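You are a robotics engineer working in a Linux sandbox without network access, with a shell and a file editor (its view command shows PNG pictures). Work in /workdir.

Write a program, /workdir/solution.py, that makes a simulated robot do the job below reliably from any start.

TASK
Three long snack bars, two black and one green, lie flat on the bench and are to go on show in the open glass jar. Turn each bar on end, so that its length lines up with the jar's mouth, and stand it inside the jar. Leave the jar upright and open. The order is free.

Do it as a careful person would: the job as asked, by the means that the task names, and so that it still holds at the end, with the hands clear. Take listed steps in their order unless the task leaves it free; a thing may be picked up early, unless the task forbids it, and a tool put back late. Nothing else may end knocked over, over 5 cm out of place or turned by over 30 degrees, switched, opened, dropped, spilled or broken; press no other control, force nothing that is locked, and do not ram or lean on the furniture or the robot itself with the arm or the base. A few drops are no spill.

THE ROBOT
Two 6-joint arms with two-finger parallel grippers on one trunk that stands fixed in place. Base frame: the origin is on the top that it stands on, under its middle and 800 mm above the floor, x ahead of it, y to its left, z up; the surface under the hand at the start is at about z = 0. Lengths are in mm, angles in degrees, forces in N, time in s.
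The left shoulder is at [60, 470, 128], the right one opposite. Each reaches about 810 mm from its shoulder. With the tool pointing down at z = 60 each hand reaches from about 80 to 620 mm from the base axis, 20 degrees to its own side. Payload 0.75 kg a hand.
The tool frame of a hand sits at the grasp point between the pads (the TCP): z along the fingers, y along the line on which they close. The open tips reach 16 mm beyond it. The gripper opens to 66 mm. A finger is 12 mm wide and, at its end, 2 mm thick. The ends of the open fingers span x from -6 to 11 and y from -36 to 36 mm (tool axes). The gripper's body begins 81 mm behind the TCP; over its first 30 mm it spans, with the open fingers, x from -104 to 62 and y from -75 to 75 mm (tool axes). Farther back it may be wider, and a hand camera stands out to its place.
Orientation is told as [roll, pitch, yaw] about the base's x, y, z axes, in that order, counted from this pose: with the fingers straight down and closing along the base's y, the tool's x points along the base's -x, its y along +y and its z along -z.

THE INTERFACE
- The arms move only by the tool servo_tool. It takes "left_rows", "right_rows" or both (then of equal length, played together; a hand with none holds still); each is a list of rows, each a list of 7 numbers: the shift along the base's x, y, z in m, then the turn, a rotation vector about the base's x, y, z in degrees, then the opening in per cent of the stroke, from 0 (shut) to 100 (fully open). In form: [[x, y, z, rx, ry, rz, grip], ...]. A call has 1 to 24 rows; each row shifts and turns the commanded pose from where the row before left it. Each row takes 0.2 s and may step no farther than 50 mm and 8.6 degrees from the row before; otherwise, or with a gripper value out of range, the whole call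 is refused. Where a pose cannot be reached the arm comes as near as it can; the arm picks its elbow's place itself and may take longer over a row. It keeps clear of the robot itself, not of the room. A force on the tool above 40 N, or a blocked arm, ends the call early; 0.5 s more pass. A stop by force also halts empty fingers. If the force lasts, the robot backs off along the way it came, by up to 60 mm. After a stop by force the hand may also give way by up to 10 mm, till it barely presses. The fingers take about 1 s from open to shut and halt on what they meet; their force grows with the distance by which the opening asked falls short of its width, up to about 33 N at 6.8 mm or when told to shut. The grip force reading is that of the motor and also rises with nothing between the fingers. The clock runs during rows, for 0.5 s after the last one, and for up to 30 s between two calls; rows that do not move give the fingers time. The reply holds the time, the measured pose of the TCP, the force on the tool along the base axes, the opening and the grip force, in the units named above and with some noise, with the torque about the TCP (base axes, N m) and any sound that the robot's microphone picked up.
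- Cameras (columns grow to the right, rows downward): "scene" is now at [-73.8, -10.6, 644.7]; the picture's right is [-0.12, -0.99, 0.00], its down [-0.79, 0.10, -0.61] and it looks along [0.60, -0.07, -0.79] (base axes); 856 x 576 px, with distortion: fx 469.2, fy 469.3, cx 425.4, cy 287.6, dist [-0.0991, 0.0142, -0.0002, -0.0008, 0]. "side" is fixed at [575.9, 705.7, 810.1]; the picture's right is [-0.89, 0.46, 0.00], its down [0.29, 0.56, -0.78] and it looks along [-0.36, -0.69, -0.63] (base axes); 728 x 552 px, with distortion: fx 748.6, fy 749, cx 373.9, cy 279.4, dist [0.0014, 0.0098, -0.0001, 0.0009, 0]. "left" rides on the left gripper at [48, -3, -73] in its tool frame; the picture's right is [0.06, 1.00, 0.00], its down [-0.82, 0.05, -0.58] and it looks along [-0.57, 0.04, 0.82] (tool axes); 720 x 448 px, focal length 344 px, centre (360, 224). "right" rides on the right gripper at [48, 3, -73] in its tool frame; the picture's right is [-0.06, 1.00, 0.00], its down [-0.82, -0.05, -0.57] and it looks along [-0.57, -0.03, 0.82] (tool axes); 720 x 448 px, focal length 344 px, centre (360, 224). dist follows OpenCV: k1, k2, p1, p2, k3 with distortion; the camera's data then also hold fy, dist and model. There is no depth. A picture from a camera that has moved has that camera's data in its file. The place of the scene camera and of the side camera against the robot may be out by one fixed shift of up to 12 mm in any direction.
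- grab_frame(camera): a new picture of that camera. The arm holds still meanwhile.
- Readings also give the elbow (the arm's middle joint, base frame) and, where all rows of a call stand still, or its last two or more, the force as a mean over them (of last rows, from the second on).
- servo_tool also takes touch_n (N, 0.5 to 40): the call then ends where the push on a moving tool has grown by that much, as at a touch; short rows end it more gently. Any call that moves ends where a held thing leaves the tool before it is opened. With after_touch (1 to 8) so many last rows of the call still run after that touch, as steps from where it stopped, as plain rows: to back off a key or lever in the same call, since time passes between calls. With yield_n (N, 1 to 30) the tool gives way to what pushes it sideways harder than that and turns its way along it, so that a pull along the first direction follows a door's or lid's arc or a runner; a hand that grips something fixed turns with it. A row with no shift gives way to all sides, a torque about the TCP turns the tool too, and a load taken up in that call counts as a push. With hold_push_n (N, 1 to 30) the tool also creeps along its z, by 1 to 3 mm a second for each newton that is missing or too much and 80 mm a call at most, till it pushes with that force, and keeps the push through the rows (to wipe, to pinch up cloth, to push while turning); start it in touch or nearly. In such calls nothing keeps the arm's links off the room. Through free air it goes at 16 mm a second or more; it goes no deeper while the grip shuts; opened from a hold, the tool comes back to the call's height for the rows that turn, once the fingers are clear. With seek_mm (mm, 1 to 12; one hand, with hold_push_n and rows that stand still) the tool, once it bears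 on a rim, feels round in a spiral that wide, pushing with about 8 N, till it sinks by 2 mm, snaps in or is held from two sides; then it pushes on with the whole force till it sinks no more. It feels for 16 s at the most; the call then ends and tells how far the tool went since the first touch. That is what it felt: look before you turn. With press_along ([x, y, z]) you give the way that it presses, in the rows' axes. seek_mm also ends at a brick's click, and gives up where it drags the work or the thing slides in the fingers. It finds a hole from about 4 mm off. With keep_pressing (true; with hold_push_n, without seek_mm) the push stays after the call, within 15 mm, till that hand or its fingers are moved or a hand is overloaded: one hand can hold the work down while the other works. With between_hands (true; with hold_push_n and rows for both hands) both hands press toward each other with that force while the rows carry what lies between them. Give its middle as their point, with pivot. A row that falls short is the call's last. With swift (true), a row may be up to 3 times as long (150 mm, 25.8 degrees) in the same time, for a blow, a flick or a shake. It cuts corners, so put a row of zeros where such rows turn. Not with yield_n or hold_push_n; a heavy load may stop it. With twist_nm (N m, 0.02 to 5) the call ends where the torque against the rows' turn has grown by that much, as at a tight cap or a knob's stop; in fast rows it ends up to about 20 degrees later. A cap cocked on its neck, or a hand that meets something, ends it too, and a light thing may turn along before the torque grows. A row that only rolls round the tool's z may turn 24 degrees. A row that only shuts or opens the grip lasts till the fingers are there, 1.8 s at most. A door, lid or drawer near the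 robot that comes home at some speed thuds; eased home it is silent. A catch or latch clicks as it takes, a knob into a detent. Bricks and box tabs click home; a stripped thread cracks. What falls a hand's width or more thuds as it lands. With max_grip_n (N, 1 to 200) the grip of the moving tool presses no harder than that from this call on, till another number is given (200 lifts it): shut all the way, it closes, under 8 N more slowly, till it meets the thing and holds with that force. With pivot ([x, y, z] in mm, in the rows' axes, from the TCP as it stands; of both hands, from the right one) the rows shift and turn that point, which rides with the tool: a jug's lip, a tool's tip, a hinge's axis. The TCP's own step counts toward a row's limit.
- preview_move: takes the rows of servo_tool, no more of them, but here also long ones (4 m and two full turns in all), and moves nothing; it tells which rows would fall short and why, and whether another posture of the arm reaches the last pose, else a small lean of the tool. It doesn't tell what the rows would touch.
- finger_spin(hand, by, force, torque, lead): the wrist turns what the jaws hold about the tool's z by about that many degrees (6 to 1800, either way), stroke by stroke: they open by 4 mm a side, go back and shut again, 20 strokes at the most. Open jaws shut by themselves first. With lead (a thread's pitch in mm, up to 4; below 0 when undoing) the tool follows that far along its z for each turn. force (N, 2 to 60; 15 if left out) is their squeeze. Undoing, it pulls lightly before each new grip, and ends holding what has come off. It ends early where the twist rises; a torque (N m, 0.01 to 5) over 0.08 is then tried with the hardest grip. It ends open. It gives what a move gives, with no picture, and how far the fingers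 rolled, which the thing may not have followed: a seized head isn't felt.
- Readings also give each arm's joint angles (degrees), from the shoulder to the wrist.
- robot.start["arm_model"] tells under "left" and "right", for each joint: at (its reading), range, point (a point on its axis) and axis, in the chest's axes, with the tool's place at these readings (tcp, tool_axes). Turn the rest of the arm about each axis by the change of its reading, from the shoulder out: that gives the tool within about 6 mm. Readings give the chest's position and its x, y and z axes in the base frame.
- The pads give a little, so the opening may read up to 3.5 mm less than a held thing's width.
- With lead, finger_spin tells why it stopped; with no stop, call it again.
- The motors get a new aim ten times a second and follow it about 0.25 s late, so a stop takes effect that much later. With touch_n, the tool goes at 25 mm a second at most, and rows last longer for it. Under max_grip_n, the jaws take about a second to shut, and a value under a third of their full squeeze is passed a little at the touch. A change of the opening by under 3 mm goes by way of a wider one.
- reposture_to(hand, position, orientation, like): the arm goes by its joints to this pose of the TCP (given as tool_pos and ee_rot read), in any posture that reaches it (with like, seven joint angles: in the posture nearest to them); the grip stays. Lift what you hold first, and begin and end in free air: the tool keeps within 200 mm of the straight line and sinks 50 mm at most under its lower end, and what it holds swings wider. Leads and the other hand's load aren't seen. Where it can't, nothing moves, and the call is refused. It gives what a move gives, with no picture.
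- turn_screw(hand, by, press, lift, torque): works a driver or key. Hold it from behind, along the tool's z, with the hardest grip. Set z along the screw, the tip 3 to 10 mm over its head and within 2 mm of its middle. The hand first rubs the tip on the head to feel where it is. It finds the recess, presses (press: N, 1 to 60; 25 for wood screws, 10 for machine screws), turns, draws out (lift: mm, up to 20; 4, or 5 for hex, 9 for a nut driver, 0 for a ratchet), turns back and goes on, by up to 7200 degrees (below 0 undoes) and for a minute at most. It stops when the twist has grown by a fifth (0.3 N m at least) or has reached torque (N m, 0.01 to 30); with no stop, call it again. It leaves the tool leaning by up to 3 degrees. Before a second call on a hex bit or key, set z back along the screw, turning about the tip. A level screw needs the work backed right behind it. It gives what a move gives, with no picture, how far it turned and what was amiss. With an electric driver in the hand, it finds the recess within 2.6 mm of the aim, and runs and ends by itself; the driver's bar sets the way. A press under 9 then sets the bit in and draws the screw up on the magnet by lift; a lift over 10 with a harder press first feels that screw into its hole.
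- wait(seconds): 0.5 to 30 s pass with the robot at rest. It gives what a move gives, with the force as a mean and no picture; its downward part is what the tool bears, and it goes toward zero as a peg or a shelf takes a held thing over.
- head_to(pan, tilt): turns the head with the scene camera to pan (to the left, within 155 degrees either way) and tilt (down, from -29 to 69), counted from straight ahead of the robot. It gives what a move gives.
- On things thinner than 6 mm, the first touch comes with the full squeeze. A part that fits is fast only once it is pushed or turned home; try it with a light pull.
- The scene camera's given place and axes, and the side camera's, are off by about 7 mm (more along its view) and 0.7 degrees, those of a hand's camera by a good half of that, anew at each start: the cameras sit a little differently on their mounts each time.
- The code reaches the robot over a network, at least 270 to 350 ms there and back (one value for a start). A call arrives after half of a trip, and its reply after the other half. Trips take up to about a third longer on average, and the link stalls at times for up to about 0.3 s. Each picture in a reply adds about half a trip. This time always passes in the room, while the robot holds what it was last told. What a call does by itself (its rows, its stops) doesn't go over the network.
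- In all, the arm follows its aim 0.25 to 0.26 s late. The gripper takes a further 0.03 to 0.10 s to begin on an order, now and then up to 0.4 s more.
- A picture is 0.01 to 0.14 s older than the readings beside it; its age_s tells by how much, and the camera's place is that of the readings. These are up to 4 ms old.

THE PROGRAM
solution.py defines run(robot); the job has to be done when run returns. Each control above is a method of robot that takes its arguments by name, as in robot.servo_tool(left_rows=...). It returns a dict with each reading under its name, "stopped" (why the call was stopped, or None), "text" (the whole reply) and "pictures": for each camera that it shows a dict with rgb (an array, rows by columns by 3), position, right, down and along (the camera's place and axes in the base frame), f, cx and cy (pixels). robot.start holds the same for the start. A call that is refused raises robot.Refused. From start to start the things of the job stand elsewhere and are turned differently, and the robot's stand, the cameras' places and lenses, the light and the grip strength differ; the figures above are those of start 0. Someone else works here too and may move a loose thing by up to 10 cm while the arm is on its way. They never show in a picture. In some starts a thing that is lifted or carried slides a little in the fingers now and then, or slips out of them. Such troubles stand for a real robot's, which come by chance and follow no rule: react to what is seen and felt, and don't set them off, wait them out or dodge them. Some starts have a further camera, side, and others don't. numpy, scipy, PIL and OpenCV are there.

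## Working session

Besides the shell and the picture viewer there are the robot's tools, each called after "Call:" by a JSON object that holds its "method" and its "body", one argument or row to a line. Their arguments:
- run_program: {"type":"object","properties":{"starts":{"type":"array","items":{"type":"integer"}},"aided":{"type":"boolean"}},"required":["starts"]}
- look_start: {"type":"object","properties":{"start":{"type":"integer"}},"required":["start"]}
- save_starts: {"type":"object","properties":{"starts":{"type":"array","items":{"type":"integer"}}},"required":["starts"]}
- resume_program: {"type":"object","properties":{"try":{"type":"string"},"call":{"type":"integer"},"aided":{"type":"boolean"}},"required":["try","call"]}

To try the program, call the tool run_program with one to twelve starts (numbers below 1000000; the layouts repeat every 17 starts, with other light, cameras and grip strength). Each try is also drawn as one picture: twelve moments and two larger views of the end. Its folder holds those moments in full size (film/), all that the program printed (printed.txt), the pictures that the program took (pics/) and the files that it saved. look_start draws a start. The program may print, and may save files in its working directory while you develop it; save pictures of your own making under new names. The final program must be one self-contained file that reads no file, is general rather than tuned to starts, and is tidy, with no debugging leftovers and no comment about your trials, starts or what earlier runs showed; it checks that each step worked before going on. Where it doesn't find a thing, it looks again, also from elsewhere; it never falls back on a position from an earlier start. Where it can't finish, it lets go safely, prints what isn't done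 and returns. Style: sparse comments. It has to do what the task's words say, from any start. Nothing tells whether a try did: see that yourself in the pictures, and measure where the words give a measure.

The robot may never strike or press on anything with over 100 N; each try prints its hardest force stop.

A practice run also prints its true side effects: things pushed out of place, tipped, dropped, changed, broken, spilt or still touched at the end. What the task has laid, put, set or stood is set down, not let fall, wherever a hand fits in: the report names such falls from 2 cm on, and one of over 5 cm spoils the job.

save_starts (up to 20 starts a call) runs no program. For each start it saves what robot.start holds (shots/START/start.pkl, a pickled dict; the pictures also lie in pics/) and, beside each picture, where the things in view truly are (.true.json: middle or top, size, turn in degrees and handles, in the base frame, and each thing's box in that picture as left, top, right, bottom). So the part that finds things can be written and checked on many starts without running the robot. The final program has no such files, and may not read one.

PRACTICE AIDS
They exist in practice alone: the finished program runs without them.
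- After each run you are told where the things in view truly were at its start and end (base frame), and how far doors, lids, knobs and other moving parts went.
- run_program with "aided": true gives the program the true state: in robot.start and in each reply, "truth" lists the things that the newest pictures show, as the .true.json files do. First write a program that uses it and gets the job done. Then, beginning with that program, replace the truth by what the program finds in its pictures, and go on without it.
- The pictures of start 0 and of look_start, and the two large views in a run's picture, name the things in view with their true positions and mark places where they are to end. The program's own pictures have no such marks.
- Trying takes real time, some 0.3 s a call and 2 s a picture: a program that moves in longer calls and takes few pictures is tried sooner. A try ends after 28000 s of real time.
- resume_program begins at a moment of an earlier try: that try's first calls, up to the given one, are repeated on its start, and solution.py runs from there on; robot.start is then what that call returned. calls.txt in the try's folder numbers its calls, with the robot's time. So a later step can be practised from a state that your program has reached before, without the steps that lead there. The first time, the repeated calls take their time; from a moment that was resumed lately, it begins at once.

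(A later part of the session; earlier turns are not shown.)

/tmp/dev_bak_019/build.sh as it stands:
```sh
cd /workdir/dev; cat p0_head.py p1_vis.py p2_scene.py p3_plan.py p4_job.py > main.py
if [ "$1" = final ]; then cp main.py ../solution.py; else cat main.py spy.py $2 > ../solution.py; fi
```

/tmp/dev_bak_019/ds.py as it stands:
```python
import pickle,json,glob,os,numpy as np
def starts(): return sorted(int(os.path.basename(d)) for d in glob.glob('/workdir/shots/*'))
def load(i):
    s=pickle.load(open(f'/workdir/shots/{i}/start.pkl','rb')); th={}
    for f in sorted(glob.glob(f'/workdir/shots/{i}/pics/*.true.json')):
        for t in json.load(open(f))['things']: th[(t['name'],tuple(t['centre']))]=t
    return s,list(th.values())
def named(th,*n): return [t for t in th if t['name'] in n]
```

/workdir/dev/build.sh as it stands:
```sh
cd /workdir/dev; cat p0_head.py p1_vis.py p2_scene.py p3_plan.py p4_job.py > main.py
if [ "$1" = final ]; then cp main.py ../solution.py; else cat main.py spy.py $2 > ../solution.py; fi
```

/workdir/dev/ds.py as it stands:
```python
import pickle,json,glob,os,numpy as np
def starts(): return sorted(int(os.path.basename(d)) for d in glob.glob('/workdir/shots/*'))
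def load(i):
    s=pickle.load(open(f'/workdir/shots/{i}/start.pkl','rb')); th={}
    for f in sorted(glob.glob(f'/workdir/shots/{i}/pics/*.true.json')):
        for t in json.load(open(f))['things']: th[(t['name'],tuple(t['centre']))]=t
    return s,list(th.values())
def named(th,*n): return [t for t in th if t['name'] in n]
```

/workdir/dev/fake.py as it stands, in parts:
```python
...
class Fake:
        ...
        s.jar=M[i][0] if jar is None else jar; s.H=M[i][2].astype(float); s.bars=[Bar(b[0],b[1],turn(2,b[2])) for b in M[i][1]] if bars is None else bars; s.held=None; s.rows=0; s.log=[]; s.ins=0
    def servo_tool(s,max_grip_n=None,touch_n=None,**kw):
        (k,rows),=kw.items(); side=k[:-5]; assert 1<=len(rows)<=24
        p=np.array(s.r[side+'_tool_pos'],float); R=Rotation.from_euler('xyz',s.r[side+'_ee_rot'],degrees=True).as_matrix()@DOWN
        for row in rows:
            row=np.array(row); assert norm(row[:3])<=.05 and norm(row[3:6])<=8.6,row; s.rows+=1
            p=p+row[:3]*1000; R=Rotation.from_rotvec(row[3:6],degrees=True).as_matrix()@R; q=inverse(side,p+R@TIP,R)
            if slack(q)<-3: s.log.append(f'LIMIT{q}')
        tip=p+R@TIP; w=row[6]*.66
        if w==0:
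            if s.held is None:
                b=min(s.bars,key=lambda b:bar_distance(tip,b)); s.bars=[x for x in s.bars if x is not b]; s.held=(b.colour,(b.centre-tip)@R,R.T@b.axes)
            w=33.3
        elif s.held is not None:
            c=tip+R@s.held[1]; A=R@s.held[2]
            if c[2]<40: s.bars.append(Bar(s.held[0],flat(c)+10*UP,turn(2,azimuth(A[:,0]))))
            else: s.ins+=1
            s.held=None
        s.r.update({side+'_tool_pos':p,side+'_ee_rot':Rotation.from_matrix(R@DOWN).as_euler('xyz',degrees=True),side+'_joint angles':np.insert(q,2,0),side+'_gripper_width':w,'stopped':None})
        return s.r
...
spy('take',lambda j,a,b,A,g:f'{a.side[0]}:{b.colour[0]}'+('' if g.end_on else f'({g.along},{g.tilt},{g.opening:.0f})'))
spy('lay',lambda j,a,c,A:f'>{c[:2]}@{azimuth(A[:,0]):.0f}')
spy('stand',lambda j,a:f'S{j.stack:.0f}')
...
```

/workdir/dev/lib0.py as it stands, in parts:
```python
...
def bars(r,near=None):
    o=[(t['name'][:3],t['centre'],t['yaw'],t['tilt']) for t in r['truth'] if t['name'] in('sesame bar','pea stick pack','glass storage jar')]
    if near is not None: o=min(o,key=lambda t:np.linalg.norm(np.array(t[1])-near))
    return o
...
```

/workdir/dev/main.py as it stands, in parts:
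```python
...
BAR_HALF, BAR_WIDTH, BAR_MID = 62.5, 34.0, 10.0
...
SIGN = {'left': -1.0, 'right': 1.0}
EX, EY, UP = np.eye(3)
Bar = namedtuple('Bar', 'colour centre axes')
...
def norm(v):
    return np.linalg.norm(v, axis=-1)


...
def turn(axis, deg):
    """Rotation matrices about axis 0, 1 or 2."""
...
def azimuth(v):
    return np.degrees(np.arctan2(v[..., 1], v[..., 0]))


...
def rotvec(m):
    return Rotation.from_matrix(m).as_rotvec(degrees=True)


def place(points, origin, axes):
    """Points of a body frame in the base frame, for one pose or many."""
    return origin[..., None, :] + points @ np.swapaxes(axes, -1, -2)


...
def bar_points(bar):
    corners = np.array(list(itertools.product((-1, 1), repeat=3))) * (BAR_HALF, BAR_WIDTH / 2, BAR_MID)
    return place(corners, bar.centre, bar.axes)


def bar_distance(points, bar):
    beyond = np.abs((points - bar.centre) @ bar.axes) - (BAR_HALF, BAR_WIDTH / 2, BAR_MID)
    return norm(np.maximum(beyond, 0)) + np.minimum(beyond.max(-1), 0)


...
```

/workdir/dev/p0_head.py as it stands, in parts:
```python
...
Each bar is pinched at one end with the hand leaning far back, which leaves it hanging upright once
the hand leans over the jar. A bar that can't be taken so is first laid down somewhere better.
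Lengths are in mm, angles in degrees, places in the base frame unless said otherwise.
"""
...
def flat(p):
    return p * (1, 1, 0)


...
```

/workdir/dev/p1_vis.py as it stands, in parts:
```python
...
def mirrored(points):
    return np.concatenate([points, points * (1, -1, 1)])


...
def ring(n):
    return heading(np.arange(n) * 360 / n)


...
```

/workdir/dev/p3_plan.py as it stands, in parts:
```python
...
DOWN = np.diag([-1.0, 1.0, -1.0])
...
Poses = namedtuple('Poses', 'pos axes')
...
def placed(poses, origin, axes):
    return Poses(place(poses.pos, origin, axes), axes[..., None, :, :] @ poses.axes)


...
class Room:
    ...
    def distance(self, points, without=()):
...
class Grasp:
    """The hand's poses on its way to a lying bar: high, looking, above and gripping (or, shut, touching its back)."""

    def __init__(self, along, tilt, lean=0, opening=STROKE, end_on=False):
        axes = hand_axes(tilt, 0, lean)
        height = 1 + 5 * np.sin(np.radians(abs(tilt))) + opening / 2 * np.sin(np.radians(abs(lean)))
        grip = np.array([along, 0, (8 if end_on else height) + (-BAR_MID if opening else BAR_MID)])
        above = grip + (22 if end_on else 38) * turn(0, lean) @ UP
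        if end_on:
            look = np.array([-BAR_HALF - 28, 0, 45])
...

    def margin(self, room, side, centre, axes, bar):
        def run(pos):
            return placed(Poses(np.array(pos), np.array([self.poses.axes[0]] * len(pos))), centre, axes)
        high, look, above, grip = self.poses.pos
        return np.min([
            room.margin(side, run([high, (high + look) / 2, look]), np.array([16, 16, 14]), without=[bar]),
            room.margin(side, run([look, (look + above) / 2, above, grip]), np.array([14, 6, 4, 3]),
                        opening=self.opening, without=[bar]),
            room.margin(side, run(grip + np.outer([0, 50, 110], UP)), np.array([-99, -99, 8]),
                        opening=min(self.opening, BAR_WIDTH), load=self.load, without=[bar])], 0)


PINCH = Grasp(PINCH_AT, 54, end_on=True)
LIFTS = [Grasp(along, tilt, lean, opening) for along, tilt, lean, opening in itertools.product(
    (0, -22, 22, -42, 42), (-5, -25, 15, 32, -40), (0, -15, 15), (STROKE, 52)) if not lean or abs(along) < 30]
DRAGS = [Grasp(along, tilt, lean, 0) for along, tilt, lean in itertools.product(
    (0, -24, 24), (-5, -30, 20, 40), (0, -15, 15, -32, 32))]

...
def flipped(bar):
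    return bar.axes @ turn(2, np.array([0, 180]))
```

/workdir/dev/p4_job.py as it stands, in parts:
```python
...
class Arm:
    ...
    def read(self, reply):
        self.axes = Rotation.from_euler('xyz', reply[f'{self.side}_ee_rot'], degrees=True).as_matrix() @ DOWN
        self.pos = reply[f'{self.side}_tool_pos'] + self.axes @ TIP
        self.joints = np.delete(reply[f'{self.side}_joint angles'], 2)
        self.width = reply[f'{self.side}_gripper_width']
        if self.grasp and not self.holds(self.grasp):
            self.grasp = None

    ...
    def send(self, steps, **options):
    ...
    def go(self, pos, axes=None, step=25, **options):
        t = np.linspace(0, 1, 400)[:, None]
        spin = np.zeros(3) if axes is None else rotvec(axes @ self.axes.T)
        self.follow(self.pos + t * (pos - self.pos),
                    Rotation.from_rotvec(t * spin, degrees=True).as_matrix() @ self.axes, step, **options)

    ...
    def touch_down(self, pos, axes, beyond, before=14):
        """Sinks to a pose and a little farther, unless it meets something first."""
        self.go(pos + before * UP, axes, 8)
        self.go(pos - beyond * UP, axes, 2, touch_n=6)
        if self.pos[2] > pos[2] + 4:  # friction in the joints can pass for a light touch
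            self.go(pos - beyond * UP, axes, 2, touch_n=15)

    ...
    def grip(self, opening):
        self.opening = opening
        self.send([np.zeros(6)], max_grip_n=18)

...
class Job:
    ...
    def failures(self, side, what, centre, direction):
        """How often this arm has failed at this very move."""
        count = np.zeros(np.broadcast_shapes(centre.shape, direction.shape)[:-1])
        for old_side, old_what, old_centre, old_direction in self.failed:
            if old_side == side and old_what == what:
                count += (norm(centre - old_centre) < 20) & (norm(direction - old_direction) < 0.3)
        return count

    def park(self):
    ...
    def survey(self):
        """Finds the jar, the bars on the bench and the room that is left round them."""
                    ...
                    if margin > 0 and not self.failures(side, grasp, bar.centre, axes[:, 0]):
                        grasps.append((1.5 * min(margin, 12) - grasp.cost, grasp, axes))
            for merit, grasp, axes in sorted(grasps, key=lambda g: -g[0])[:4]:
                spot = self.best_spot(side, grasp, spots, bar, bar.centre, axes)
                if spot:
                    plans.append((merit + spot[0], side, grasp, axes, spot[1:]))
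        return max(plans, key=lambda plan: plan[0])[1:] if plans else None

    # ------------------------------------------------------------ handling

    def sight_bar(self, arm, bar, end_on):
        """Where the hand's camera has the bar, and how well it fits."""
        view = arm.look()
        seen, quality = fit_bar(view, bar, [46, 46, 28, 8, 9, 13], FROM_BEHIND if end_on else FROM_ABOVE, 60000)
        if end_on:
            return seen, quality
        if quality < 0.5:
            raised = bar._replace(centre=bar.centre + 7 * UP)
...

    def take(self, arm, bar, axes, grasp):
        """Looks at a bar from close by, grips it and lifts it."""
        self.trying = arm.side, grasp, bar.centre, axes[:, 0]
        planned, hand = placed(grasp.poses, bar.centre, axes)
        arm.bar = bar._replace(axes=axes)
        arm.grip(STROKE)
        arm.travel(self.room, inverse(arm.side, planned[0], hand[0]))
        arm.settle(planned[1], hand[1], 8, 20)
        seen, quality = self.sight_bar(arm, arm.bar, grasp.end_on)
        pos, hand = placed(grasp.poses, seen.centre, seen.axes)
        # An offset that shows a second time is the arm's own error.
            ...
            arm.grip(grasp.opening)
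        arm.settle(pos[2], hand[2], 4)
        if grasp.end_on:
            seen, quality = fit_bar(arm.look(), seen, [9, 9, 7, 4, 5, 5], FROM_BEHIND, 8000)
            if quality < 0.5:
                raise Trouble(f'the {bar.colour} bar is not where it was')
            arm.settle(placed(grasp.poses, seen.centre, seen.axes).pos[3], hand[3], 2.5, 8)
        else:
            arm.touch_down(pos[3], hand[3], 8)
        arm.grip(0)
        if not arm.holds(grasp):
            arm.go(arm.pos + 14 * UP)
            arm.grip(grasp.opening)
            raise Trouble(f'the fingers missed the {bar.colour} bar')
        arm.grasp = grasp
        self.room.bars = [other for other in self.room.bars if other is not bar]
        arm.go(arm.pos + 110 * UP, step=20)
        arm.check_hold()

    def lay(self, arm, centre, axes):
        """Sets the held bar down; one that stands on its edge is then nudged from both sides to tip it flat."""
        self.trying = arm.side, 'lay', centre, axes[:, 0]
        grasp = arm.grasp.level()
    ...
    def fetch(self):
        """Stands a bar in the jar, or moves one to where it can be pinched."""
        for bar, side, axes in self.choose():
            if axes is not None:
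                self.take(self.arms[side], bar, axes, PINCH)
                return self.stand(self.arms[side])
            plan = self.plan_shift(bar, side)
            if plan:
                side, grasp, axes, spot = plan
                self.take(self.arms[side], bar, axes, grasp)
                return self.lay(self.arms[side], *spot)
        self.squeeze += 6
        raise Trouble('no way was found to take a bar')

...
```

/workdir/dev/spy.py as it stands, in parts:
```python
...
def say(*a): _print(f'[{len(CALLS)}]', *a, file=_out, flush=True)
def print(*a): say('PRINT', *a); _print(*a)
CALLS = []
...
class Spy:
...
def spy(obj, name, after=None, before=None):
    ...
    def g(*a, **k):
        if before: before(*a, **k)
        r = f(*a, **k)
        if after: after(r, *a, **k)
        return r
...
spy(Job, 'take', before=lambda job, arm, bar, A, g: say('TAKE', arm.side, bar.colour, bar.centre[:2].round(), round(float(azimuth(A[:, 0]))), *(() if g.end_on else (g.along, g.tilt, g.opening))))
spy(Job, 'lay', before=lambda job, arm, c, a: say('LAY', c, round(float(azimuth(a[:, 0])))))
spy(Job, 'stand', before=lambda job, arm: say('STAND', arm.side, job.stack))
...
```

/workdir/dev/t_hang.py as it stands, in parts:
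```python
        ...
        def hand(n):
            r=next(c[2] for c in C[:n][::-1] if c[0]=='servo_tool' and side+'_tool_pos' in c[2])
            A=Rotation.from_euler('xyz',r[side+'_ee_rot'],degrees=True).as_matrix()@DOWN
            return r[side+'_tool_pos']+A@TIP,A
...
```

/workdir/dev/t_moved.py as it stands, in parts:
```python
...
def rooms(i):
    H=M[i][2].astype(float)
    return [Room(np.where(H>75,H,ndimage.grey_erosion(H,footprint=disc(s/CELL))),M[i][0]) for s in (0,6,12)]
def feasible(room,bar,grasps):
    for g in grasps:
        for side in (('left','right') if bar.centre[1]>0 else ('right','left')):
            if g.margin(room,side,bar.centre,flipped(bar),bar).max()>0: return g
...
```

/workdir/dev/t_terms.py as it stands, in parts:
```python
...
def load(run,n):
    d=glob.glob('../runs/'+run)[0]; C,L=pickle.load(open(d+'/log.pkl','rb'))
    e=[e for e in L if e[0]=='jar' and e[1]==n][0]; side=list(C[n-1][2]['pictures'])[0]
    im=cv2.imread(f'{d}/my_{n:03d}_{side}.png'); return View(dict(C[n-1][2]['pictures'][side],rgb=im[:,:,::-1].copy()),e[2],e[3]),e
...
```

View /workdir/pics/z.png

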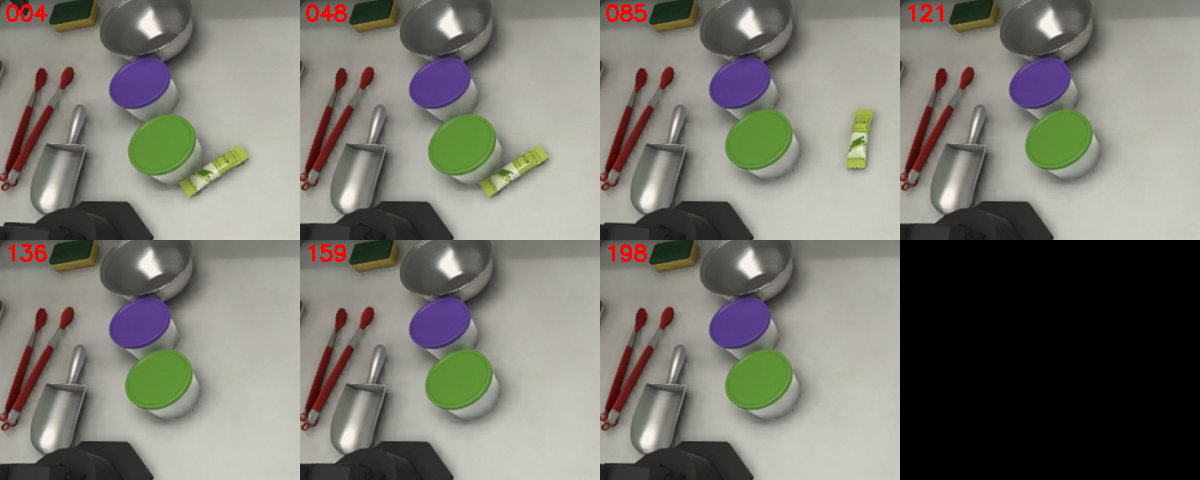

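```bash
cd /workdir/dev; python - <<'EOF'
s=open('p3_plan.py').read()
old=s[s.index("        return np.min([\n            room.margin(side, run([high"):s.index("PINCH = Grasp")]
new='''        margins = [room.margin(side, run([high, (high + look) / 2, look]), np.array([16, 16, 14]), without=[bar]),
                   room.margin(side, run([look, (look + above) / 2, above, grip]), np.array([14, 6, 4, 3]),
                               opening=self.opening, without=[bar])]
        if self.opening:
            margins.append(room.margin(side, run(grip + np.outer([0, 50, 110], UP)), np.array([-99, -99, 8]),
                                       opening=BAR_WIDTH, load=self.load, without=[bar]))
        return np.min(margins, 0)


'''
s=s.replace(old,new)
s=s.replace('''"""The hand's poses on its way to a lying bar: high, looking, above and gripping (or, shut, touching its back)."""''','''"""The hand's poses on its way to a lying bar: high, looking, above and gripping; shut, it touches its back."""''')
open('p3_plan.py','w').write(s)

s=open('p4_job.py').read()
old="    # ------------------------------------------------------------ handling\n"
new='''    def plan_drag(self, bar):
        """How to slide a hemmed-in bar into the open: the arm, its touch, the bar's axes and the shift."""
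        shifts = np.concatenate([length * ring(16) for length in (45, 90)])
        outline = place(mirrored(np.linspace([-60, 15, 0], [60, 15, 0], 9)), bar.centre, bar.axes)
        gaps = self.room.distance(outline + np.linspace(0, shifts, 7)[..., None, :], [bar])
        shifts = shifts[(gaps >= np.minimum(gaps[0], 12) - 1).all((0, 2))]
        if not len(shifts):
            return None
        centres = bar.centre + np.linspace(0, shifts, 3)
        room_after = np.max([grasp.margin(self.room, side, centres[-1], axes, bar)
                             for grasp in LIFTS if grasp.cost < 3 for side in SIGN for axes in flipped(bar)], 0)
        plans = []
        for side, grasp, axes in itertools.product(SIGN, DRAGS, flipped(bar)):
            if grasp.margin(self.room, side, bar.centre, axes, bar) > 0:
                margin = grasp.margin(self.room, side, centres, axes, bar).min(0)
                merit = 2 * np.minimum(room_after, 25) + 1.5 * np.minimum(margin, 12) - grasp.cost - norm(shifts) / 20
                if not self.failures(side, grasp, bar.centre, axes[:, 0]):
                    plans += [(merit[k], side, grasp, axes, shifts[k]) for k in np.flatnonzero(margin > 0)]
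        return max(plans, key=lambda plan: plan[0])[1:] if plans else None

'''+old
s=s.replace(old,new)
old='''    def take(self, arm, bar, axes, grasp):
        """Looks at a bar from close by, grips it and lifts it."""
'''
new='''    def reach(self, arm, bar, axes, grasp):
        """Looks at a bar from close by and brings the fingers to it."""
'''
assert old in s; s=s.replace(old,new)
old='''            arm.touch_down(pos[3], hand[3], 8)
        arm.grip(0)
'''
new='''            arm.touch_down(pos[3], hand[3], 8)

    def drag(self, arm, bar, axes, grasp, shift):
        """Slides a bar over the bench with the shut fingers on its back."""
        self.reach(arm, bar, axes, grasp)
        self.failed.append(self.trying)  # counts only if the bar is found in the same place again
        arm.go(arm.pos + shift, step=4, hold_push_n=4, press_along=[0, 0, -1])
        arm.go(arm.pos + 20 * UP - 100 * arm.axes @ UP)

    def take(self, arm, bar, axes, grasp):
        """Grips a bar and lifts it."""
        self.reach(arm, bar, axes, grasp)
        arm.grip(0)
'''
assert old in s; s=s.replace(old,new)
old='''        self.squeeze += 6
'''
new='''        for bar in self.room.bars:
            plan = self.plan_drag(bar)
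            if plan:
                side, grasp, axes, shift = plan
                return self.drag(self.arms[side], bar, axes, grasp, shift)
        self.squeeze += 6
'''
assert old in s; s=s.replace(old,new)
open('p4_job.py','w').write(s)
s=open('spy.py').read()
s=s.replace("spy(Job, 'lay',","spy(Job, 'drag', before=lambda job, arm, bar, A, g, sh: say('DRAG', arm.side, bar.colour, bar.centre[:2].round(), round(float(azimuth(A[:, 0]))), g.along, g.tilt, rotvec(g.poses.axes[0] @ DOWN), sh))\nspy(Job, 'lay',")
open('spy.py','w').write(s)
EOF
sh build.sh final
cat > t_moved4.py <<'EOF'
from t_moved import *
B=pickle.load(open('/tmp/bad0.pkl','rb'))+pickle.load(open('/tmp/bad1.pkl','rb')); B=sorted(B,key=lambda b:b[0])[int(sys.argv[1])::2]
last=None;n=[0,0,0,0];T=[]
job=Job.__new__(Job); job.failed=[]
for i,c,p,az in B:
    if i!=last: r=rooms(i)[0]; last=i
    bar=Bar(c,p,turn(2,az)); r.bars=[bar]; job.room=r
    if feasible(r,bar,LIFTS+[PINCH]): n[0]+=1; continue
    t=time.time(); plan=job.plan_drag(bar); T.append(time.time()-t)
    if plan:
        nb=bar._replace(centre=p+plan[3]); r.bars=[nb]
        if feasible(r,nb,LIFTS+[PINCH]): n[1]+=1
        else: n[2]+=1; print('still',i,p[:2],round(az%180),plan[3])
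    else: n[3]+=1; print(i,p[:2],round(az%180),'jar',r.jar[:2], r.distance(bar_points(bar),[bar]).min().round())
print(n,np.mean(T),np.max(T))
EOF
python t_moved4.py 0 > /tmp/a.log & python t_moved4.py 1 > /tmp/b.log; wait; cat /tmp/a.log /tmp/b.log
```

```text
[3, 26, 0, 0] 1.5475654235252967 2.591792583465576
still 13 [ 573. -402.] 124 [32. 32.  0.]
[2, 25, 1, 0] 1.336441388496986 2.167663812637329
```

```bash
cd /workdir/dev; python - <<'EOF'
s=open('p4_job.py').read()
old=s[s.index("        room_after = np.max("):s.index("        return max(plans, key=lambda plan: plan[0])[1:] if plans else None\n\n    # ------------------------------------------------------------ handling")]
new='''        room_after = np.max([grasp.margin(self.room, side, centres[-1], axes, bar)
                             for grasp in LIFTS if grasp.cost < 3 for side in SIGN for axes in flipped(bar)], 0)
        merit = 2 * np.clip(room_after, 0, 25) - norm(centres[-1] - 280 * EX) / 10 - norm(shifts) / 20
        plans = []
        for side, grasp, axes in itertools.product(SIGN, DRAGS, flipped(bar)):
            if not self.failures(side, grasp, bar.centre, axes[:, 0]):
                margin = grasp.margin(self.room, side, centres, axes, bar).min(0)
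                plans += [(merit[k] + 1.5 * min(margin[k], 12) - grasp.cost, side, grasp, axes, shifts[k])
                          for k in np.flatnonzero(margin > 0)]
'''
open('p4_job.py','w').write(s.replace(old,new))
EOF
sh build.sh final; python t_moved4.py 0 > /tmp/a.log & python t_moved4.py 1 > /tmp/b.log; wait; cat /tmp/a.log /tmp/b.log
cat > e_drag.py <<'EOF'
def _run(robot):
    job = Job(robot); ALL=list(DRAGS)
    sets=[ALL,[g for g in ALL if abs(g.poses.axes[0][1,2])>.45],[g for g in ALL if g.tilt==40],[g for g in ALL if abs(g.poses.axes[0][1,2])>.4 and g.along],[g for g in ALL if g.tilt==-30 and g.along],[g for g in ALL if g.tilt==20 and abs(g.poses.axes[0][1,2])>.45]]
    for k,S in enumerate(sets):
        job.park(); job.survey(); DRAGS[:]=S; bar=job.room.bars[k%3]; plan=job.plan_drag(bar)
        if plan:
            try: job.drag(job.arms[plan[0]],bar,plan[2],plan[1],plan[3])
            except (Trouble,robot.Refused) as t: print(t)
            for n,kw,r in CALLS[-4:]: say('   ',r[plan[0]+'_tool_pos'],r[plan[0]+'_force'],r['time_s'])
    job.park(); job.survey()
EOF
sh build.sh x e_drag.py
```

```text
still 13 [ 560. -333.] 115 [ 0. 90.  0.]
[3, 25, 1, 0] 3.7926677832236657 5.568811893463135
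still 13 [ 573. -402.] 124 [17. 42.  0.]
[2, 25, 1, 0] 3.4620766456310568 4.685508489608765
```

Call:
{"method": "run_program", "body": {
  "starts": [1106],
  "aided": true
}}

```text
start 1106: the program crashed; ended at 220 s after 61 calls; force stops 0; side effects: none; picture: runs/032_start1106/film.png
truly, at the start (base frame, mm): sesame bar middle [52.0, -145.0, 10.0], turned 167.0 degrees; glass storage jar middle [157.0, 33.0, 82.0], turned 129.0 degrees; pea stick pack middle [221.0, 281.0, 10.0], turned -141.0 degrees; sesame bar middle [272.0, -243.0, 10.0], turned -15.0 degrees; purple tub lid middle [376.0, 435.0, 64.0], turned -77.0 degrees; green tub lid middle [244.0, 357.0, 64.0], turned -74.0 degrees; tub with the purple lid middle [376.0, 435.0, 33.0], turned -77.0 degrees; tub with the green lid middle [244.0, 357.0, 33.0], turned -74.0 degrees; sweet scoop middle [243.0, 565.0, 21.0], turned 2.0 degrees; steel mixing bowl middle [524.0, 460.0, 40.0], turned -90.0 degrees; tongs middle [326.0, 690.0, 15.0], turned 0.0 degrees
truly, at the end (base frame, mm): sesame bar middle [161.0, -197.0, 10.0], turned 166.0 degrees; glass storage jar middle [157.0, 33.0, 82.0], turned 129.0 degrees; pea stick pack middle [221.0, 281.0, 10.0], turned -141.0 degrees; sesame bar middle [273.0, -147.0, 10.0], turned -15.0 degrees; green tub lid middle [244.0, 357.0, 64.0], turned -74.0 degrees; tub with the green lid middle [244.0, 357.0, 33.0], turned -74.0 degrees; purple tub lid middle [376.0, 435.0, 64.0], turned -77.0 degrees; tub with the purple lid middle [376.0, 435.0, 33.0], turned -77.0 degrees; shop scale middle [370.0, -530.0, 210.0], turned -90.0 degrees; steel mixing bowl middle [524.0, 460.0, 40.0], turned -90.0 degrees; sweet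 scoop middle [243.0, 565.0, 21.0], turned 2.0 degrees; shop scale tare button middle [226.0, -590.0, 64.0], slid to -0.0 (shut 0.0, open 2.0); lid middle [550.0, 20.0, 13.0], turned -90.0 degrees; power key of the label printer middle [280.0, -782.0, 89.0], slid to -0.0 (shut 0.0, open 2.0); top drawer middle [241.0, 648.0, -112.0], slid to 0.0 (shut 0.0, open 695.0); tongs middle [326.0, 690.0, 15.0], turned 0.0 degrees
truly, parts that move: shop scale tare button slides from 0 (shut) to 2 (open) mm: -0 at the start, -0 to -0 on the way, -0 at the end; power key of the label printer slides from 0 (shut) to 2 (open) mm: -0 at the start, -0 to -0 on the way, -0 at the end; green sweets key of the label printer slides from 0 (shut) to 2 (open) mm: -0 at the start, -0 to -0 on the way, -0 at the end; lid of the label printer turns from 0 (shut) to 105 (open) degrees: -0 at the start, -0 to -0 on the way, -0 at the end; left bench cupboard door turns from 0 (shut) to 108 (open) degrees: 0 at the start, 0 to 0 on the way, 0 at the end; top drawer slides from 0 (shut) to 695 (open) mm: 0 at the start, 0 to 0 on the way, 0 at the end
the green bar is not where it was
Traceback (most recent call last):
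  File "solution.py", line 1296, in run
    try: _run(Spy(robot))
         ~~~~^^^^^^^^^^^^
  File "solution.py", line 1309, in _run
    for n,kw,r in CALLS[-4:]: say('   ',r[plan[0]+'_tool_pos'],r[plan[0]+'_force'],r['time_s'])
                                        ~^^^^^^^^^^^^^^^^^^^^^
KeyError: 'left_tool_pos'
```

```bash
cd /workdir/dev; grep -v -E "find_|SURVEY" ../runs/032_start1106/out.txt | cut -c1-170
```

```text
[3]   truth [('ses', [52, -145, 10], 77, 0), ('gla', [157, 33, 82], 39, 0), ('pea', [221, 281, 10], 129, 0), ('ses', [272, -243, 10], 75, 0)] 
[3] DRAG right black [ 269. -242.] 74 0 -5 [0. 5. 0.] [ 0. 90.  0.]
[7]   fit_bar [ 2.3  7.  -2. ] [ 1.1 -2.3 -5.7] 0.7 
[8]   grip 0 0.0 [ 259.4 -273.    87. ] [-1.1, -1.6, 2.1]
[12] STOP touch
[14]     [268.1, -227.9, 54.7] [3.5, 1.8, 6.7] 40.6
[14]     [264.4, -234.4, 35.5] [-6.1, -7.3, -1.1] 44.1
[14]     [268.1, -145.6, 34.6] [-6.4, -13.2, 9.7] 49.6
[14]     [268.4, -136.6, 132.7] [-0.2, -1.0, -8.1] 51.5
[16]   truth [('ses', [52, -145, 10], 77, 0), ('gla', [157, 33, 82], 39, 0), ('pea', [221, 281, 10], 129, 0), ('ses', [272, -157, 10], 75, 0)] 
[16] DRAG right black [  51. -145.] -103 0 -5 [-32.    4.9  -1.4] [90.  0.  0.]
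[20]   fit_bar [-9.1 -8.2 12. ] [-4.8  0.7 -5.8] 0.59 
[21]   grip 0 0.0 [  97.4 -122.6   73.9] [1.7, 2.3, 3.3]
[27]     [52.2, -140.9, 70.2] [2.5, 2.0, 6.1] 84.4
[27]     [50.7, -141.2, 38.9] [1.5, 2.2, 9.2] 88.5
[27]     [134.3, -141.2, 40.0] [-9.7, -8.4, 10.4] 94.0
[27]     [184.8, -169.3, 127.6] [-2.1, -0.1, -8.9] 95.8
[29]   truth [('ses', [141, -151, 10], 77, 0), ('gla', [157, 33, 82], 39, 0), ('pea', [221, 281, 10], 129, 0), ('ses', [272, -157, 10], 75, 0)] 
[30]   truth [('ses', [141, -151, 10], 77, 0), ('gla', [157, 33, 82], 39, 0), ('pea', [221, 281, 10], 129, 0), ('ses', [272, -157, 10], 75, 0)] 
[30] DRAG right black [ 270. -157.] 73 -24 -5 [32.   4.9  1.4] [ 0. 45.  0.]
[34]   fit_bar [  0.3 -13.4  25.8] [ 8.   3.3 -0.6] 0.68 
[35]   grip 0 0.0 [ 301.9 -199.8   74.1] [-0.7, -1.0, 1.3]
[41]     [287.9, -179.2, 73.7] [13.8, 9.8, -1.7] 140.5
[41]     [284.5, -180.9, 59.2] [7.3, 5.6, 2.3] 143.6
[41]     [282.4, -139.4, 40.7] [-9.3, -13.2, 7.1] 146.9
[41]     [331.6, -145.3, 132.1] [-9.4, -6.3, -5.3] 148.8
[43]   truth [('ses', [141, -151, 10], 77, 0), ('gla', [157, 33, 82], 39, 0), ('pea', [221, 281, 10], 129, 0), ('ses', [273, -147, 10], 75, 0)] 
[43] DRAG right black [ 140. -152.] -103 -24 -30 [-14.7  29.8  -3.9] [ 17.2 -41.6   0. ]
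[47]   fit_bar [-5.8 -2.8  7. ] [-2.1 -4.8 -3.8] 0.8 
[48]   grip 0 0.0 [ 158.  -160.7   96.3] [0.1, 1.5, 5.1]
[54]     [148.9, -129.4, 62.1] [1.6, 0.7, 6.9] 185.1
[54]     [144.0, -133.2, 34.5] [1.1, 0.0, 3.4] 189.1
[54]     [162.0, -167.4, 33.2] [2.5, 13.2, 10.7] 192.3
[54]     [163.4, -233.2, 120.0] [-0.5, 2.6, -9.7] 194.2
[57]   truth [('ses', [161, -197, 10], 76, 0), ('gla', [157, 33, 82], 39, 0), ('pea', [221, 281, 10], 129, 0), ('ses', [273, -147, 10], 75, 0)] 
[57] DRAG left green [221. 280.] 129 -24 20 [ 31.7 -19.5  -5.6] [ -0. -90.   0.]
[61]   fit_bar [-4.9  8.5 -5. ] [7.7 2.  3.1] 0.48 
[61]   fit_bar [-10.    7.7  -3.7] [ 0.   0.  -1.3] 0.39 EDGE
[61] PRINT the green bar is not where it was
[61]     [300.6, 470.0, 325.7] [1.3, -0.5, -0.4] 212.0
[61]     [336.6, 261.6, 135.5] [-13.9, 8.1, -2.2] 217.1
[61]     [294.2, 253.0, 66.0] [14.5, -7.1, -3.6] 218.8
[61] Traceback (most recent call last):
  File "solution.py", line 1296, in run
    try: _run(Spy(robot))
         ~~~~^^^^^^^^^^^^
  File "solution.py", line 1309, in _run
    for n,kw,r in CALLS[-4:]: say('   ',r[plan[0]+'_tool_pos'],r[plan[0]+'_force'],r['time_s'])
                                        ~^^^^^^^^^^^^^^^^^^^^^
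KeyError: 'left_tool_pos'

[61] END real 371 sim [218.8]
```

```bash
cd /workdir/dev; python - <<'EOF'
s=open('p4_job.py').read()
old="        arm.go(arm.pos + shift, step=4, hold_push_n=4, press_along=[0, 0, -1])\n"
new="        arm.send(np.zeros((8, 6)), hold_push_n=4)\n"+old
assert old in s; s=s.replace(old,new)
old='''        """Stands a bar in the jar, or moves one to where it can be pinched."""'''
open('p4_job.py','w').write(s)
s=open('p3_plan.py').read()
s=s.replace("(0, -15, 15, -32, 32))]","(0, -15, 15, -28, 28))]")
open('p3_plan.py','w').write(s)
s=open('p0_head.py').read()
old="the hand leans over the jar. A bar that can't be taken so is first laid down somewhere better.\n"
new="the hand leans over the jar. A bar that can't be taken so is first laid or slid somewhere better.\n"
assert old in s; open('p0_head.py','w').write(s.replace(old,new))
s=open('fake.py').read()
s=s.replace("max_grip_n=None,touch_n=None,**kw):","max_grip_n=None,touch_n=None,hold_push_n=None,press_along=None,**kw):")
s=s.replace("        if w==0:\n","""        if hold_push_n:
            d=np.array(rows)[:,:3].sum(0)*1000; b=min(s.bars,key=lambda b:bar_distance(tip-d,b)); s.bars=[x for x in s.bars if x is not b]+[b._replace(centre=b.centre+flat(d))]
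        elif w==0 and s.held is None and (tip[2]>16 or not max_grip_n): pass
        elif w==0:
""")
s=s.replace("spy('lay',","spy('drag',lambda j,a,b,A,g,sh:f'D{a.side[0]}:{b.colour[0]}{sh[:2]}')\nspy('lay',")
open('fake.py','w').write(s)
EOF
sh build.sh final
cat > t_moved5.py <<'EOF'
from fake import *
B=pickle.load(open('/tmp/bad0.pkl','rb'))+pickle.load(open('/tmp/bad1.pkl','rb')); B=sorted(B,key=lambda b:b[0])[int(sys.argv[1])::2]
for i,c,p,az in B:
    f=Fake(i); old=min([b for b in f.bars if b.colour==c],key=lambda b:norm(b.centre-p))
    f.bars=[b for b in f.bars if b is not old]+[Bar(c,p,turn(2,az))]; go(f,f'{i} {p[:2]} {az%180:.0f}')
EOF
python t_moved5.py 0 > /tmp/a.log 2>&1 & python t_moved5.py 1 > /tmp/b.log 2>&1; wait; cat /tmp/a.log /tmp/b.log | grep -c OK;  cat /tmp/a.log /tmp/b.log | grep -E "FAIL|!|Error|LIMIT|D.*D"
```

```text
57
13 [ 560. -333.] 115 OK 1174 60 r:g S0 r:b(0,-5,66) >[250. -40.]@-150 r:b S0 Dr:b[ 0. 45.] Dr:b[ -0. -45.] Dr:b[ 0. 45.] Dr:b[ -0. -45.] Dr:b[ 0. 45.] Dr:b[ -0. -45.] Dr:b[-32. -32.] r:b S0
13 [ 573. -402.] 124 OK 1422 65 r:g S0 r:b(0,-5,66) >[250. -40.]@-150 r:b S0 Dr:b[17. 42.] Dr:b[17. 42.] Dr:b[-17. -42.] Dr:b[17. 42.] Dr:b[-17. -42.] Dr:b[17. 42.] Dr:b[-17. -42.] Dr:b[-32.  32.] r:b(22,-40,66) >[370.   0.]@180 r:b S0
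```

```bash
cd /workdir/dev; python - <<'EOF'
s=open('p3_plan.py').read()
old=s[s.index("    def margin(self, room, side, centre, axes, bar):"):s.index("PINCH = Grasp")]
new='''    def through(self, points, centre, axes):
        return placed(Poses(np.array(points), np.array([self.poses.axes[0]] * len(points))), centre, axes)

    def margin_down(self, room, side, centre, axes, bar):
        high, look, above, grip = self.poses.pos
        to_look = self.through([high, (high + look) / 2, look], centre, axes)
        to_grip = self.through([(look + above) / 2, above, grip], centre, axes)
        return np.minimum(room.margin(side, to_look, np.array([16, 16, 14]), without=[bar]),
                          room.margin(side, to_grip, np.array([6, 4, 3]), opening=self.opening, without=[bar]))

    def margin_up(self, room, side, centre, axes, bar):
        way = self.through(self.poses.pos[3] + np.outer([0, 50, 110], UP), centre, axes)
        if not self.opening:
            return room.margin(side, way, 5, opening=0, without=[bar])
        return room.margin(side, way, np.array([-99, -99, 8]), opening=BAR_WIDTH, load=self.load, without=[bar])

    def margin(self, *where):
        return np.minimum(self.margin_down(*where), self.margin_up(*where))


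'''
open('p3_plan.py','w').write(s.replace(old,new))
s=open('p4_job.py').read()
old=s[s.index("        centres = bar.centre + np.linspace(0, shifts, 3)"):s.index("        return max(plans, key=lambda plan: plan[0])[1:] if plans else None\n\n    # ------------------------------------------------------------ handling")]
new='''        ends = bar.centre + shifts
        room_after = np.max([grasp.margin(self.room, side, ends, axes, bar)
                             for grasp in LIFTS if grasp.cost < 3 for side in SIGN for axes in flipped(bar)], 0)
        merit = 2 * np.clip(room_after, 0, 25) - norm(ends - 280 * EX) / 10 - norm(shifts) / 20
        plans = []
        for side, grasp, axes in itertools.product(SIGN, DRAGS, flipped(bar)):
            margin = grasp.margin_down(self.room, side, bar.centre, axes, bar)
            if margin > 0 and not self.failures(side, grasp, bar.centre, axes[:, 0]):
                margin = np.minimum(margin, grasp.margin_up(self.room, side, ends, axes, bar))
                plans += [(merit[k] + 1.5 * min(margin[k], 12) - grasp.cost, side, grasp, axes, shifts[k])
                          for k in np.flatnonzero(margin > 0)]
'''
s=s.replace(old,new)
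old="        arm.go(arm.pos + 20 * UP - 100 * arm.axes @ UP)\n"
assert old in s; s=s.replace(old,"        arm.go(arm.pos + 110 * UP, step=20)\n")
open('p4_job.py','w').write(s)
EOF
sh build.sh final; awk 'length>120' ../solution.py
(timeout 570 python t_moved5.py 0 > /tmp/a.log 2>&1 & timeout 570 python t_moved5.py 1 > /tmp/b.log 2>&1; wait); cat /tmp/a.log /tmp/b.log | grep -c OK;  cat /tmp/a.log /tmp/b.log | grep -E "FAIL|!|Error|LIMIT|D.*D|^13"
```

```text
57
13 [ 126. -346.] 179 OK 762 13 r:g S0 r:b(0,-25,66) >[330. -40.]@-165 r:b S0 Dr:b[ 0. 90.] r:b(0,-5,66) >[250. -40.]@30 r:b S0
13 [ 559. -313.] 170 OK 692 13 r:g S0 r:b(0,-5,66) >[250. -40.]@-150 r:b S0 r:b(0,-40,66) >[370.   0.]@180 r:b S0
13 [ 518. -312.] 127 OK 677 9 r:g S0 r:b(0,-5,66) >[250. -40.]@-150 r:b S0 r:b(0,-40,66) >[370.   0.]@180 r:b S0
13 [ 510. -299.] 148 OK 693 9 r:g S0 r:b(0,-5,66) >[250. -40.]@-150 r:b S0 r:b(0,-25,66) >[330. -40.]@-165 r:b S0
13 [ 560. -333.] 115 OK 779 14 r:g S0 r:b(0,-5,66) >[250. -40.]@-150 r:b S0 Dr:b[-90.   0.] r:b(0,-5,66) >[330. -40.]@-165 r:b S0
13 [ 257. -295.] 25 OK 710 13 r:g S0 r:b(0,-25,66) >[330. -40.]@-165 r:b S0 Dr:b[ -0. -45.] r:b(-22,-5,66) >[250. -40.]@30 r:b S0
13 [ 563. -439.] 131 OK 778 9 r:g S0 r:b(0,-5,66) >[250. -40.]@-150 r:b S0 Dr:b[-64.  64.] r:b(0,-25,66) >[330. -40.]@-165 r:b S0
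13 [ 526. -319.] 143 OK 694 11 r:g S0 r:b(0,-5,66) >[250. -40.]@-150 r:b S0 r:b(22,-25,66) >[330. -40.]@-165 r:b S0
13 [ 549. -381.] 147 OK 683 10 r:g S0 r:b(0,-5,66) >[250. -40.]@-150 r:b S0 r:b(0,-40,66) >[370.   0.]@180 r:b S0
13 [ 481. -443.] 164 OK 804 12 r:g S0 r:b(0,-5,66) >[250. -40.]@-150 r:b S0 Dr:b[ 0. 90.] r:b(0,-25,66) >[330. -40.]@-165 r:b S0
13 [ 573. -402.] 124 OK 783 13 r:g S0 r:b(0,-5,66) >[250. -40.]@-150 r:b S0 Dr:b[-64.  64.] r:b(0,-40,66) >[370.   0.]@180 r:b S0
```

```bash
cd /workdir/dev; (python fake.py 0 1 2 3 4 5 6 7 8 > /tmp/a.log 2>&1 & python fake.py 9 10 11 12 13 14 15 16 > /tmp/b.log 2>&1; wait); cat /tmp/a.log /tmp/b.log | cut -c1-150; sh build.sh
```

```text
0 OK 695 17 r:b(0,-5,66) >[ 210. -120.]@-45 r:b S0 r:b(0,-5,66) >[ 370. -280.]@-45 r:b S0 l:g(0,-5,66) >[130. 160.]@-60 r:g S0
1 OK 559 10 l:b S220 r:b(0,-5,66) >[ 290. -120.]@75 l:b S220 l:g(22,-25,52) >[290. 200.]@0 l:g S220
2 OK 637 15 r:b S10 r:b(0,-5,66) >[ 410. -320.]@135 r:b S10 l:g(0,-5,66) >[130. 160.]@-60 r:g S10
3 OK 522 7 r:g S0 r:b S0 r:b(0,-25,66) >[ 450. -360.]@150 r:b S0
4 OK 509 8 r:b S0 r:b S0 l:g(-22,-5,66) >[170. -40.]@-60 r:g S0
5 OK 553 11 LIMIT[ 56.  15.  41.   1. 122.  54.] l:g S220 r:b(0,15,66) >[370.   0.]@75 l:b S220 r:b(0,-5,66) >[370. -80.]@90 l:b S220
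6 OK 523 5 r:b S10 r:b S10 l:g(0,-5,66) >[250. 240.]@-135 r:g S10
7 OK 504 6 r:b S0 r:g S0 r:b(0,-5,66) >[ 330. -200.]@-15 r:b S0
8 OK 613 11 r:b S0 r:b(0,-5,66) >[ 130. -240.]@-30 r:b S0 l:g(0,-5,66) >[250.   0.]@30 r:g S0
9 OK 518 8 r:b S0 r:b S0 l:g(0,-5,66) >[330.  40.]@-75 r:g S0
10 OK 572 11 l:b S250 l:g(-42,-5,66) >[410. 400.]@-120 l:g S250 l:b(0,-5,66) >[170.  80.]@30 l:b S250
11 OK 718 15 r:b(0,15,66) >[ 410. -400.]@-45 r:b S0 r:b(0,-5,66) >[ 290. -280.]@-30 r:b S0 l:g(0,-5,66) >[290.  40.]@-150 r:g S0
12 OK 537 7 r:g S0 r:b S0 r:b(0,-5,66) >[ 330. -280.]@150 r:b S0
13 OK 684 11 r:g S0 r:b(0,-5,66) >[250. -40.]@-150 r:b S0 r:b(0,-25,66) >[330. -40.]@-165 r:b S0
14 OK 525 7 l:b S0 l:b S0 l:g(0,-25,66) >[250. 120.]@180 l:g S0
15 OK 507 10 r:b S0 r:b S0 l:g(0,-5,66) >[290.   0.]@-60 r:g S0
16 OK 489 8 l:b S270 l:g S270 l:b(0,-5,66) >[410. 120.]@-165 l:b S270
```

Call:
{"method": "run_program", "body": {
  "starts": [2002,2005],
  "aided": true
}}

```text
start 2002: the program ran to its end; ended at 397 s after 140 calls; force stops 0; side effects: none; picture: runs/033_start2002/film.png
truly, at the start (base frame, mm): sesame bar middle [171.0, -284.0, 10.0], turned 113.0 degrees; glass storage jar middle [300.0, -205.0, 82.0], turned 91.0 degrees; pea stick pack middle [300.0, 10.0, 10.0], turned 116.0 degrees; sesame bar middle [487.0, -381.0, 10.0], turned -123.0 degrees; ink pad middle [606.0, 375.0, 438.0], turned -90.0 degrees; sweet scoop middle [300.0, 363.0, 21.0], turned 2.0 degrees; tongs middle [326.0, 590.0, 15.0], turned 0.0 degrees; purple tub lid middle [370.0, 228.0, 64.0], turned -90.0 degrees; green tub lid middle [230.0, 228.0, 64.0], turned -90.0 degrees; spray bottle middle [440.0, 750.0, 135.0], turned 0.0 degrees; tub with the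 purple lid middle [370.0, 228.0, 33.0], turned -90.0 degrees; tub with the green lid middle [230.0, 228.0, 33.0], turned -90.0 degrees; tub with the white lid middle [606.0, 220.0, 463.0], turned -90.0 degrees; white tub lid middle [606.0, 220.0, 494.0], turned -90.0 degrees; shop scale middle [370.0, -630.0, 210.0], turned -90.0 degrees
truly, at the end (base frame, mm): sesame bar middle [307.0, -210.0, 66.0], turned -99.0 degrees; glass storage jar middle [300.0, -209.0, 82.0], turned 90.0 degrees; pea stick pack middle [328.0, -213.0, 66.0], turned -99.0 degrees; sesame bar middle [286.0, -210.0, 66.0], turned 81.0 degrees; shop scale middle [370.0, -630.0, 210.0], turned -90.0 degrees; ink pad middle [606.0, 375.0, 438.0], turned -90.0 degrees; sweet scoop middle [300.0, 363.0, 21.0], turned 2.0 degrees; tongs middle [326.0, 590.0, 15.0], turned 0.0 degrees; purple tub lid middle [370.0, 228.0, 64.0], turned -90.0 degrees; green tub lid middle [230.0, 228.0, 64.0], turned -90.0 degrees; shop scale tare button middle [226.0, -690.0, 64.0], slid to -0.0 (shut 0.0, open 2.0); spray bottle middle [440.0, 750.0, 135.0], turned 0.0 degrees; tub with the purple lid middle [370.0, 228.0, 33.0], turned -90.0 degrees; tub with the green lid middle [230.0, 228.0, 33.0], turned -90.0 degrees; tub with the white lid middle [606.0, 220.0, 463.0], turned -90.0 degrees; white tub lid middle [606.0, 220.0, 494.0], turned -90.0 degrees
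truly, parts that move: shop scale tare button slides from 0 (shut) to 2 (open) mm: -0 at the start, -0 to -0 on the way, -0 at the end; top drawer slides from 0 (shut) to 695 (open) mm: 0 at the start, 0 to 0 on the way, 0 at the end

start 2005: the program ran to its end; ended at 517 s after 169 calls; force stops 1, the hardest at 40 N; side effects: none; picture: runs/033_start2005/film.png
truly, at the start (base frame, mm): sesame bar middle [163.0, 130.0, 10.0], turned -116.0 degrees; glass storage jar middle [179.0, 283.0, 82.0], turned 23.0 degrees; pea stick pack middle [242.0, 436.0, 10.0], turned 128.0 degrees; sesame bar middle [413.0, 103.0, 10.0], turned 2.0 degrees; power key of the label printer middle [280.0, -482.0, 89.0], slid to -0.0 (shut 0.0, open 2.0); green sweets key of the label printer middle [280.0, -520.0, 89.0], slid to -0.0 (shut 0.0, open 2.0); lid of the label printer middle [374.0, -520.0, 92.0], turned to -0.0 degrees (shut 0.0, open 105.0); purple sweets key of the label printer middle [280.0, -558.0, 89.0], slid to -0.0 (shut 0.0, open 2.0); label printer middle [323.0, -520.0, 44.0], turned -90.0 degrees; shop scale tare button middle [226.0, -290.0, 64.0], slid to -0.0 (shut 0.0, open 2.0); shop scale middle [370.0, -230.0, 210.0], turned -90.0 degrees; label printer cord middle [609.0, -571.0, 24.0]
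truly, at the end (base frame, mm): sesame bar middle [174.0, 252.0, 67.0], turned -1.0 degrees; glass storage jar middle [175.0, 284.0, 82.0], turned 24.0 degrees; pea stick pack middle [169.0, 301.0, 60.0], turned 109.0 degrees; sesame bar middle [175.0, 272.0, 67.0], turned 179.0 degrees; power key of the label printer middle [280.0, -482.0, 89.0], slid to -0.0 (shut 0.0, open 2.0); green sweets key of the label printer middle [280.0, -520.0, 89.0], slid to -0.0 (shut 0.0, open 2.0); lid of the label printer middle [374.0, -520.0, 92.0], turned to -0.0 degrees (shut 0.0, open 105.0); purple sweets key of the label printer middle [280.0, -558.0, 89.0], slid to -0.0 (shut 0.0, open 2.0); label printer middle [323.0, -520.0, 44.0], turned -90.0 degrees; shop scale tare button middle [226.0, -290.0, 64.0], slid to -0.0 (shut 0.0, open 2.0); tub with the white lid middle [606.0, 620.0, 463.0], turned -90.0 degrees; shop scale middle [370.0, -230.0, 210.0], turned -90.0 degrees; white tub lid middle [606.0, 620.0, 494.0], turned -90.0 degrees; purple tub lid middle [268.0, 730.0, 64.0], turned -90.0 degrees; tub with the purple lid middle [268.0, 730.0, 33.0], turned -90.0 degrees; green tub lid middle [128.0, 730.0, 64.0], turned -90.0 degrees
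truly, parts that move: power key of the label printer slides from 0 (shut) to 2 (open) mm: -0 at the start, -0 to -0 on the way, -0 at the end; green sweets key of the label printer slides from 0 (shut) to 2 (open) mm: -0 at the start, -0 to -0 on the way, -0 at the end; lid of the label printer turns from 0 (shut) to 105 (open) degrees: -0 at the start, -0 to -0 on the way, -0 at the end; purple sweets key of the label printer slides from 0 (shut) to 2 (open) mm: -0 at the start, -0 to -0 on the way, -0 at the end; shop scale tare button slides from 0 (shut) to 2 (open) mm: -0 at the start, -0 to -0 on the way, -0 at the end
the left arm stopped: stopped in row 6 (left hand): the held thing left the tool; the commanded pose is now the measured one
the left arm stopped: stopped in row 6 (left hand): the held thing left the tool; the commanded pose is now the measured one
the jar is not where it was
the fingers missed the green bar
```

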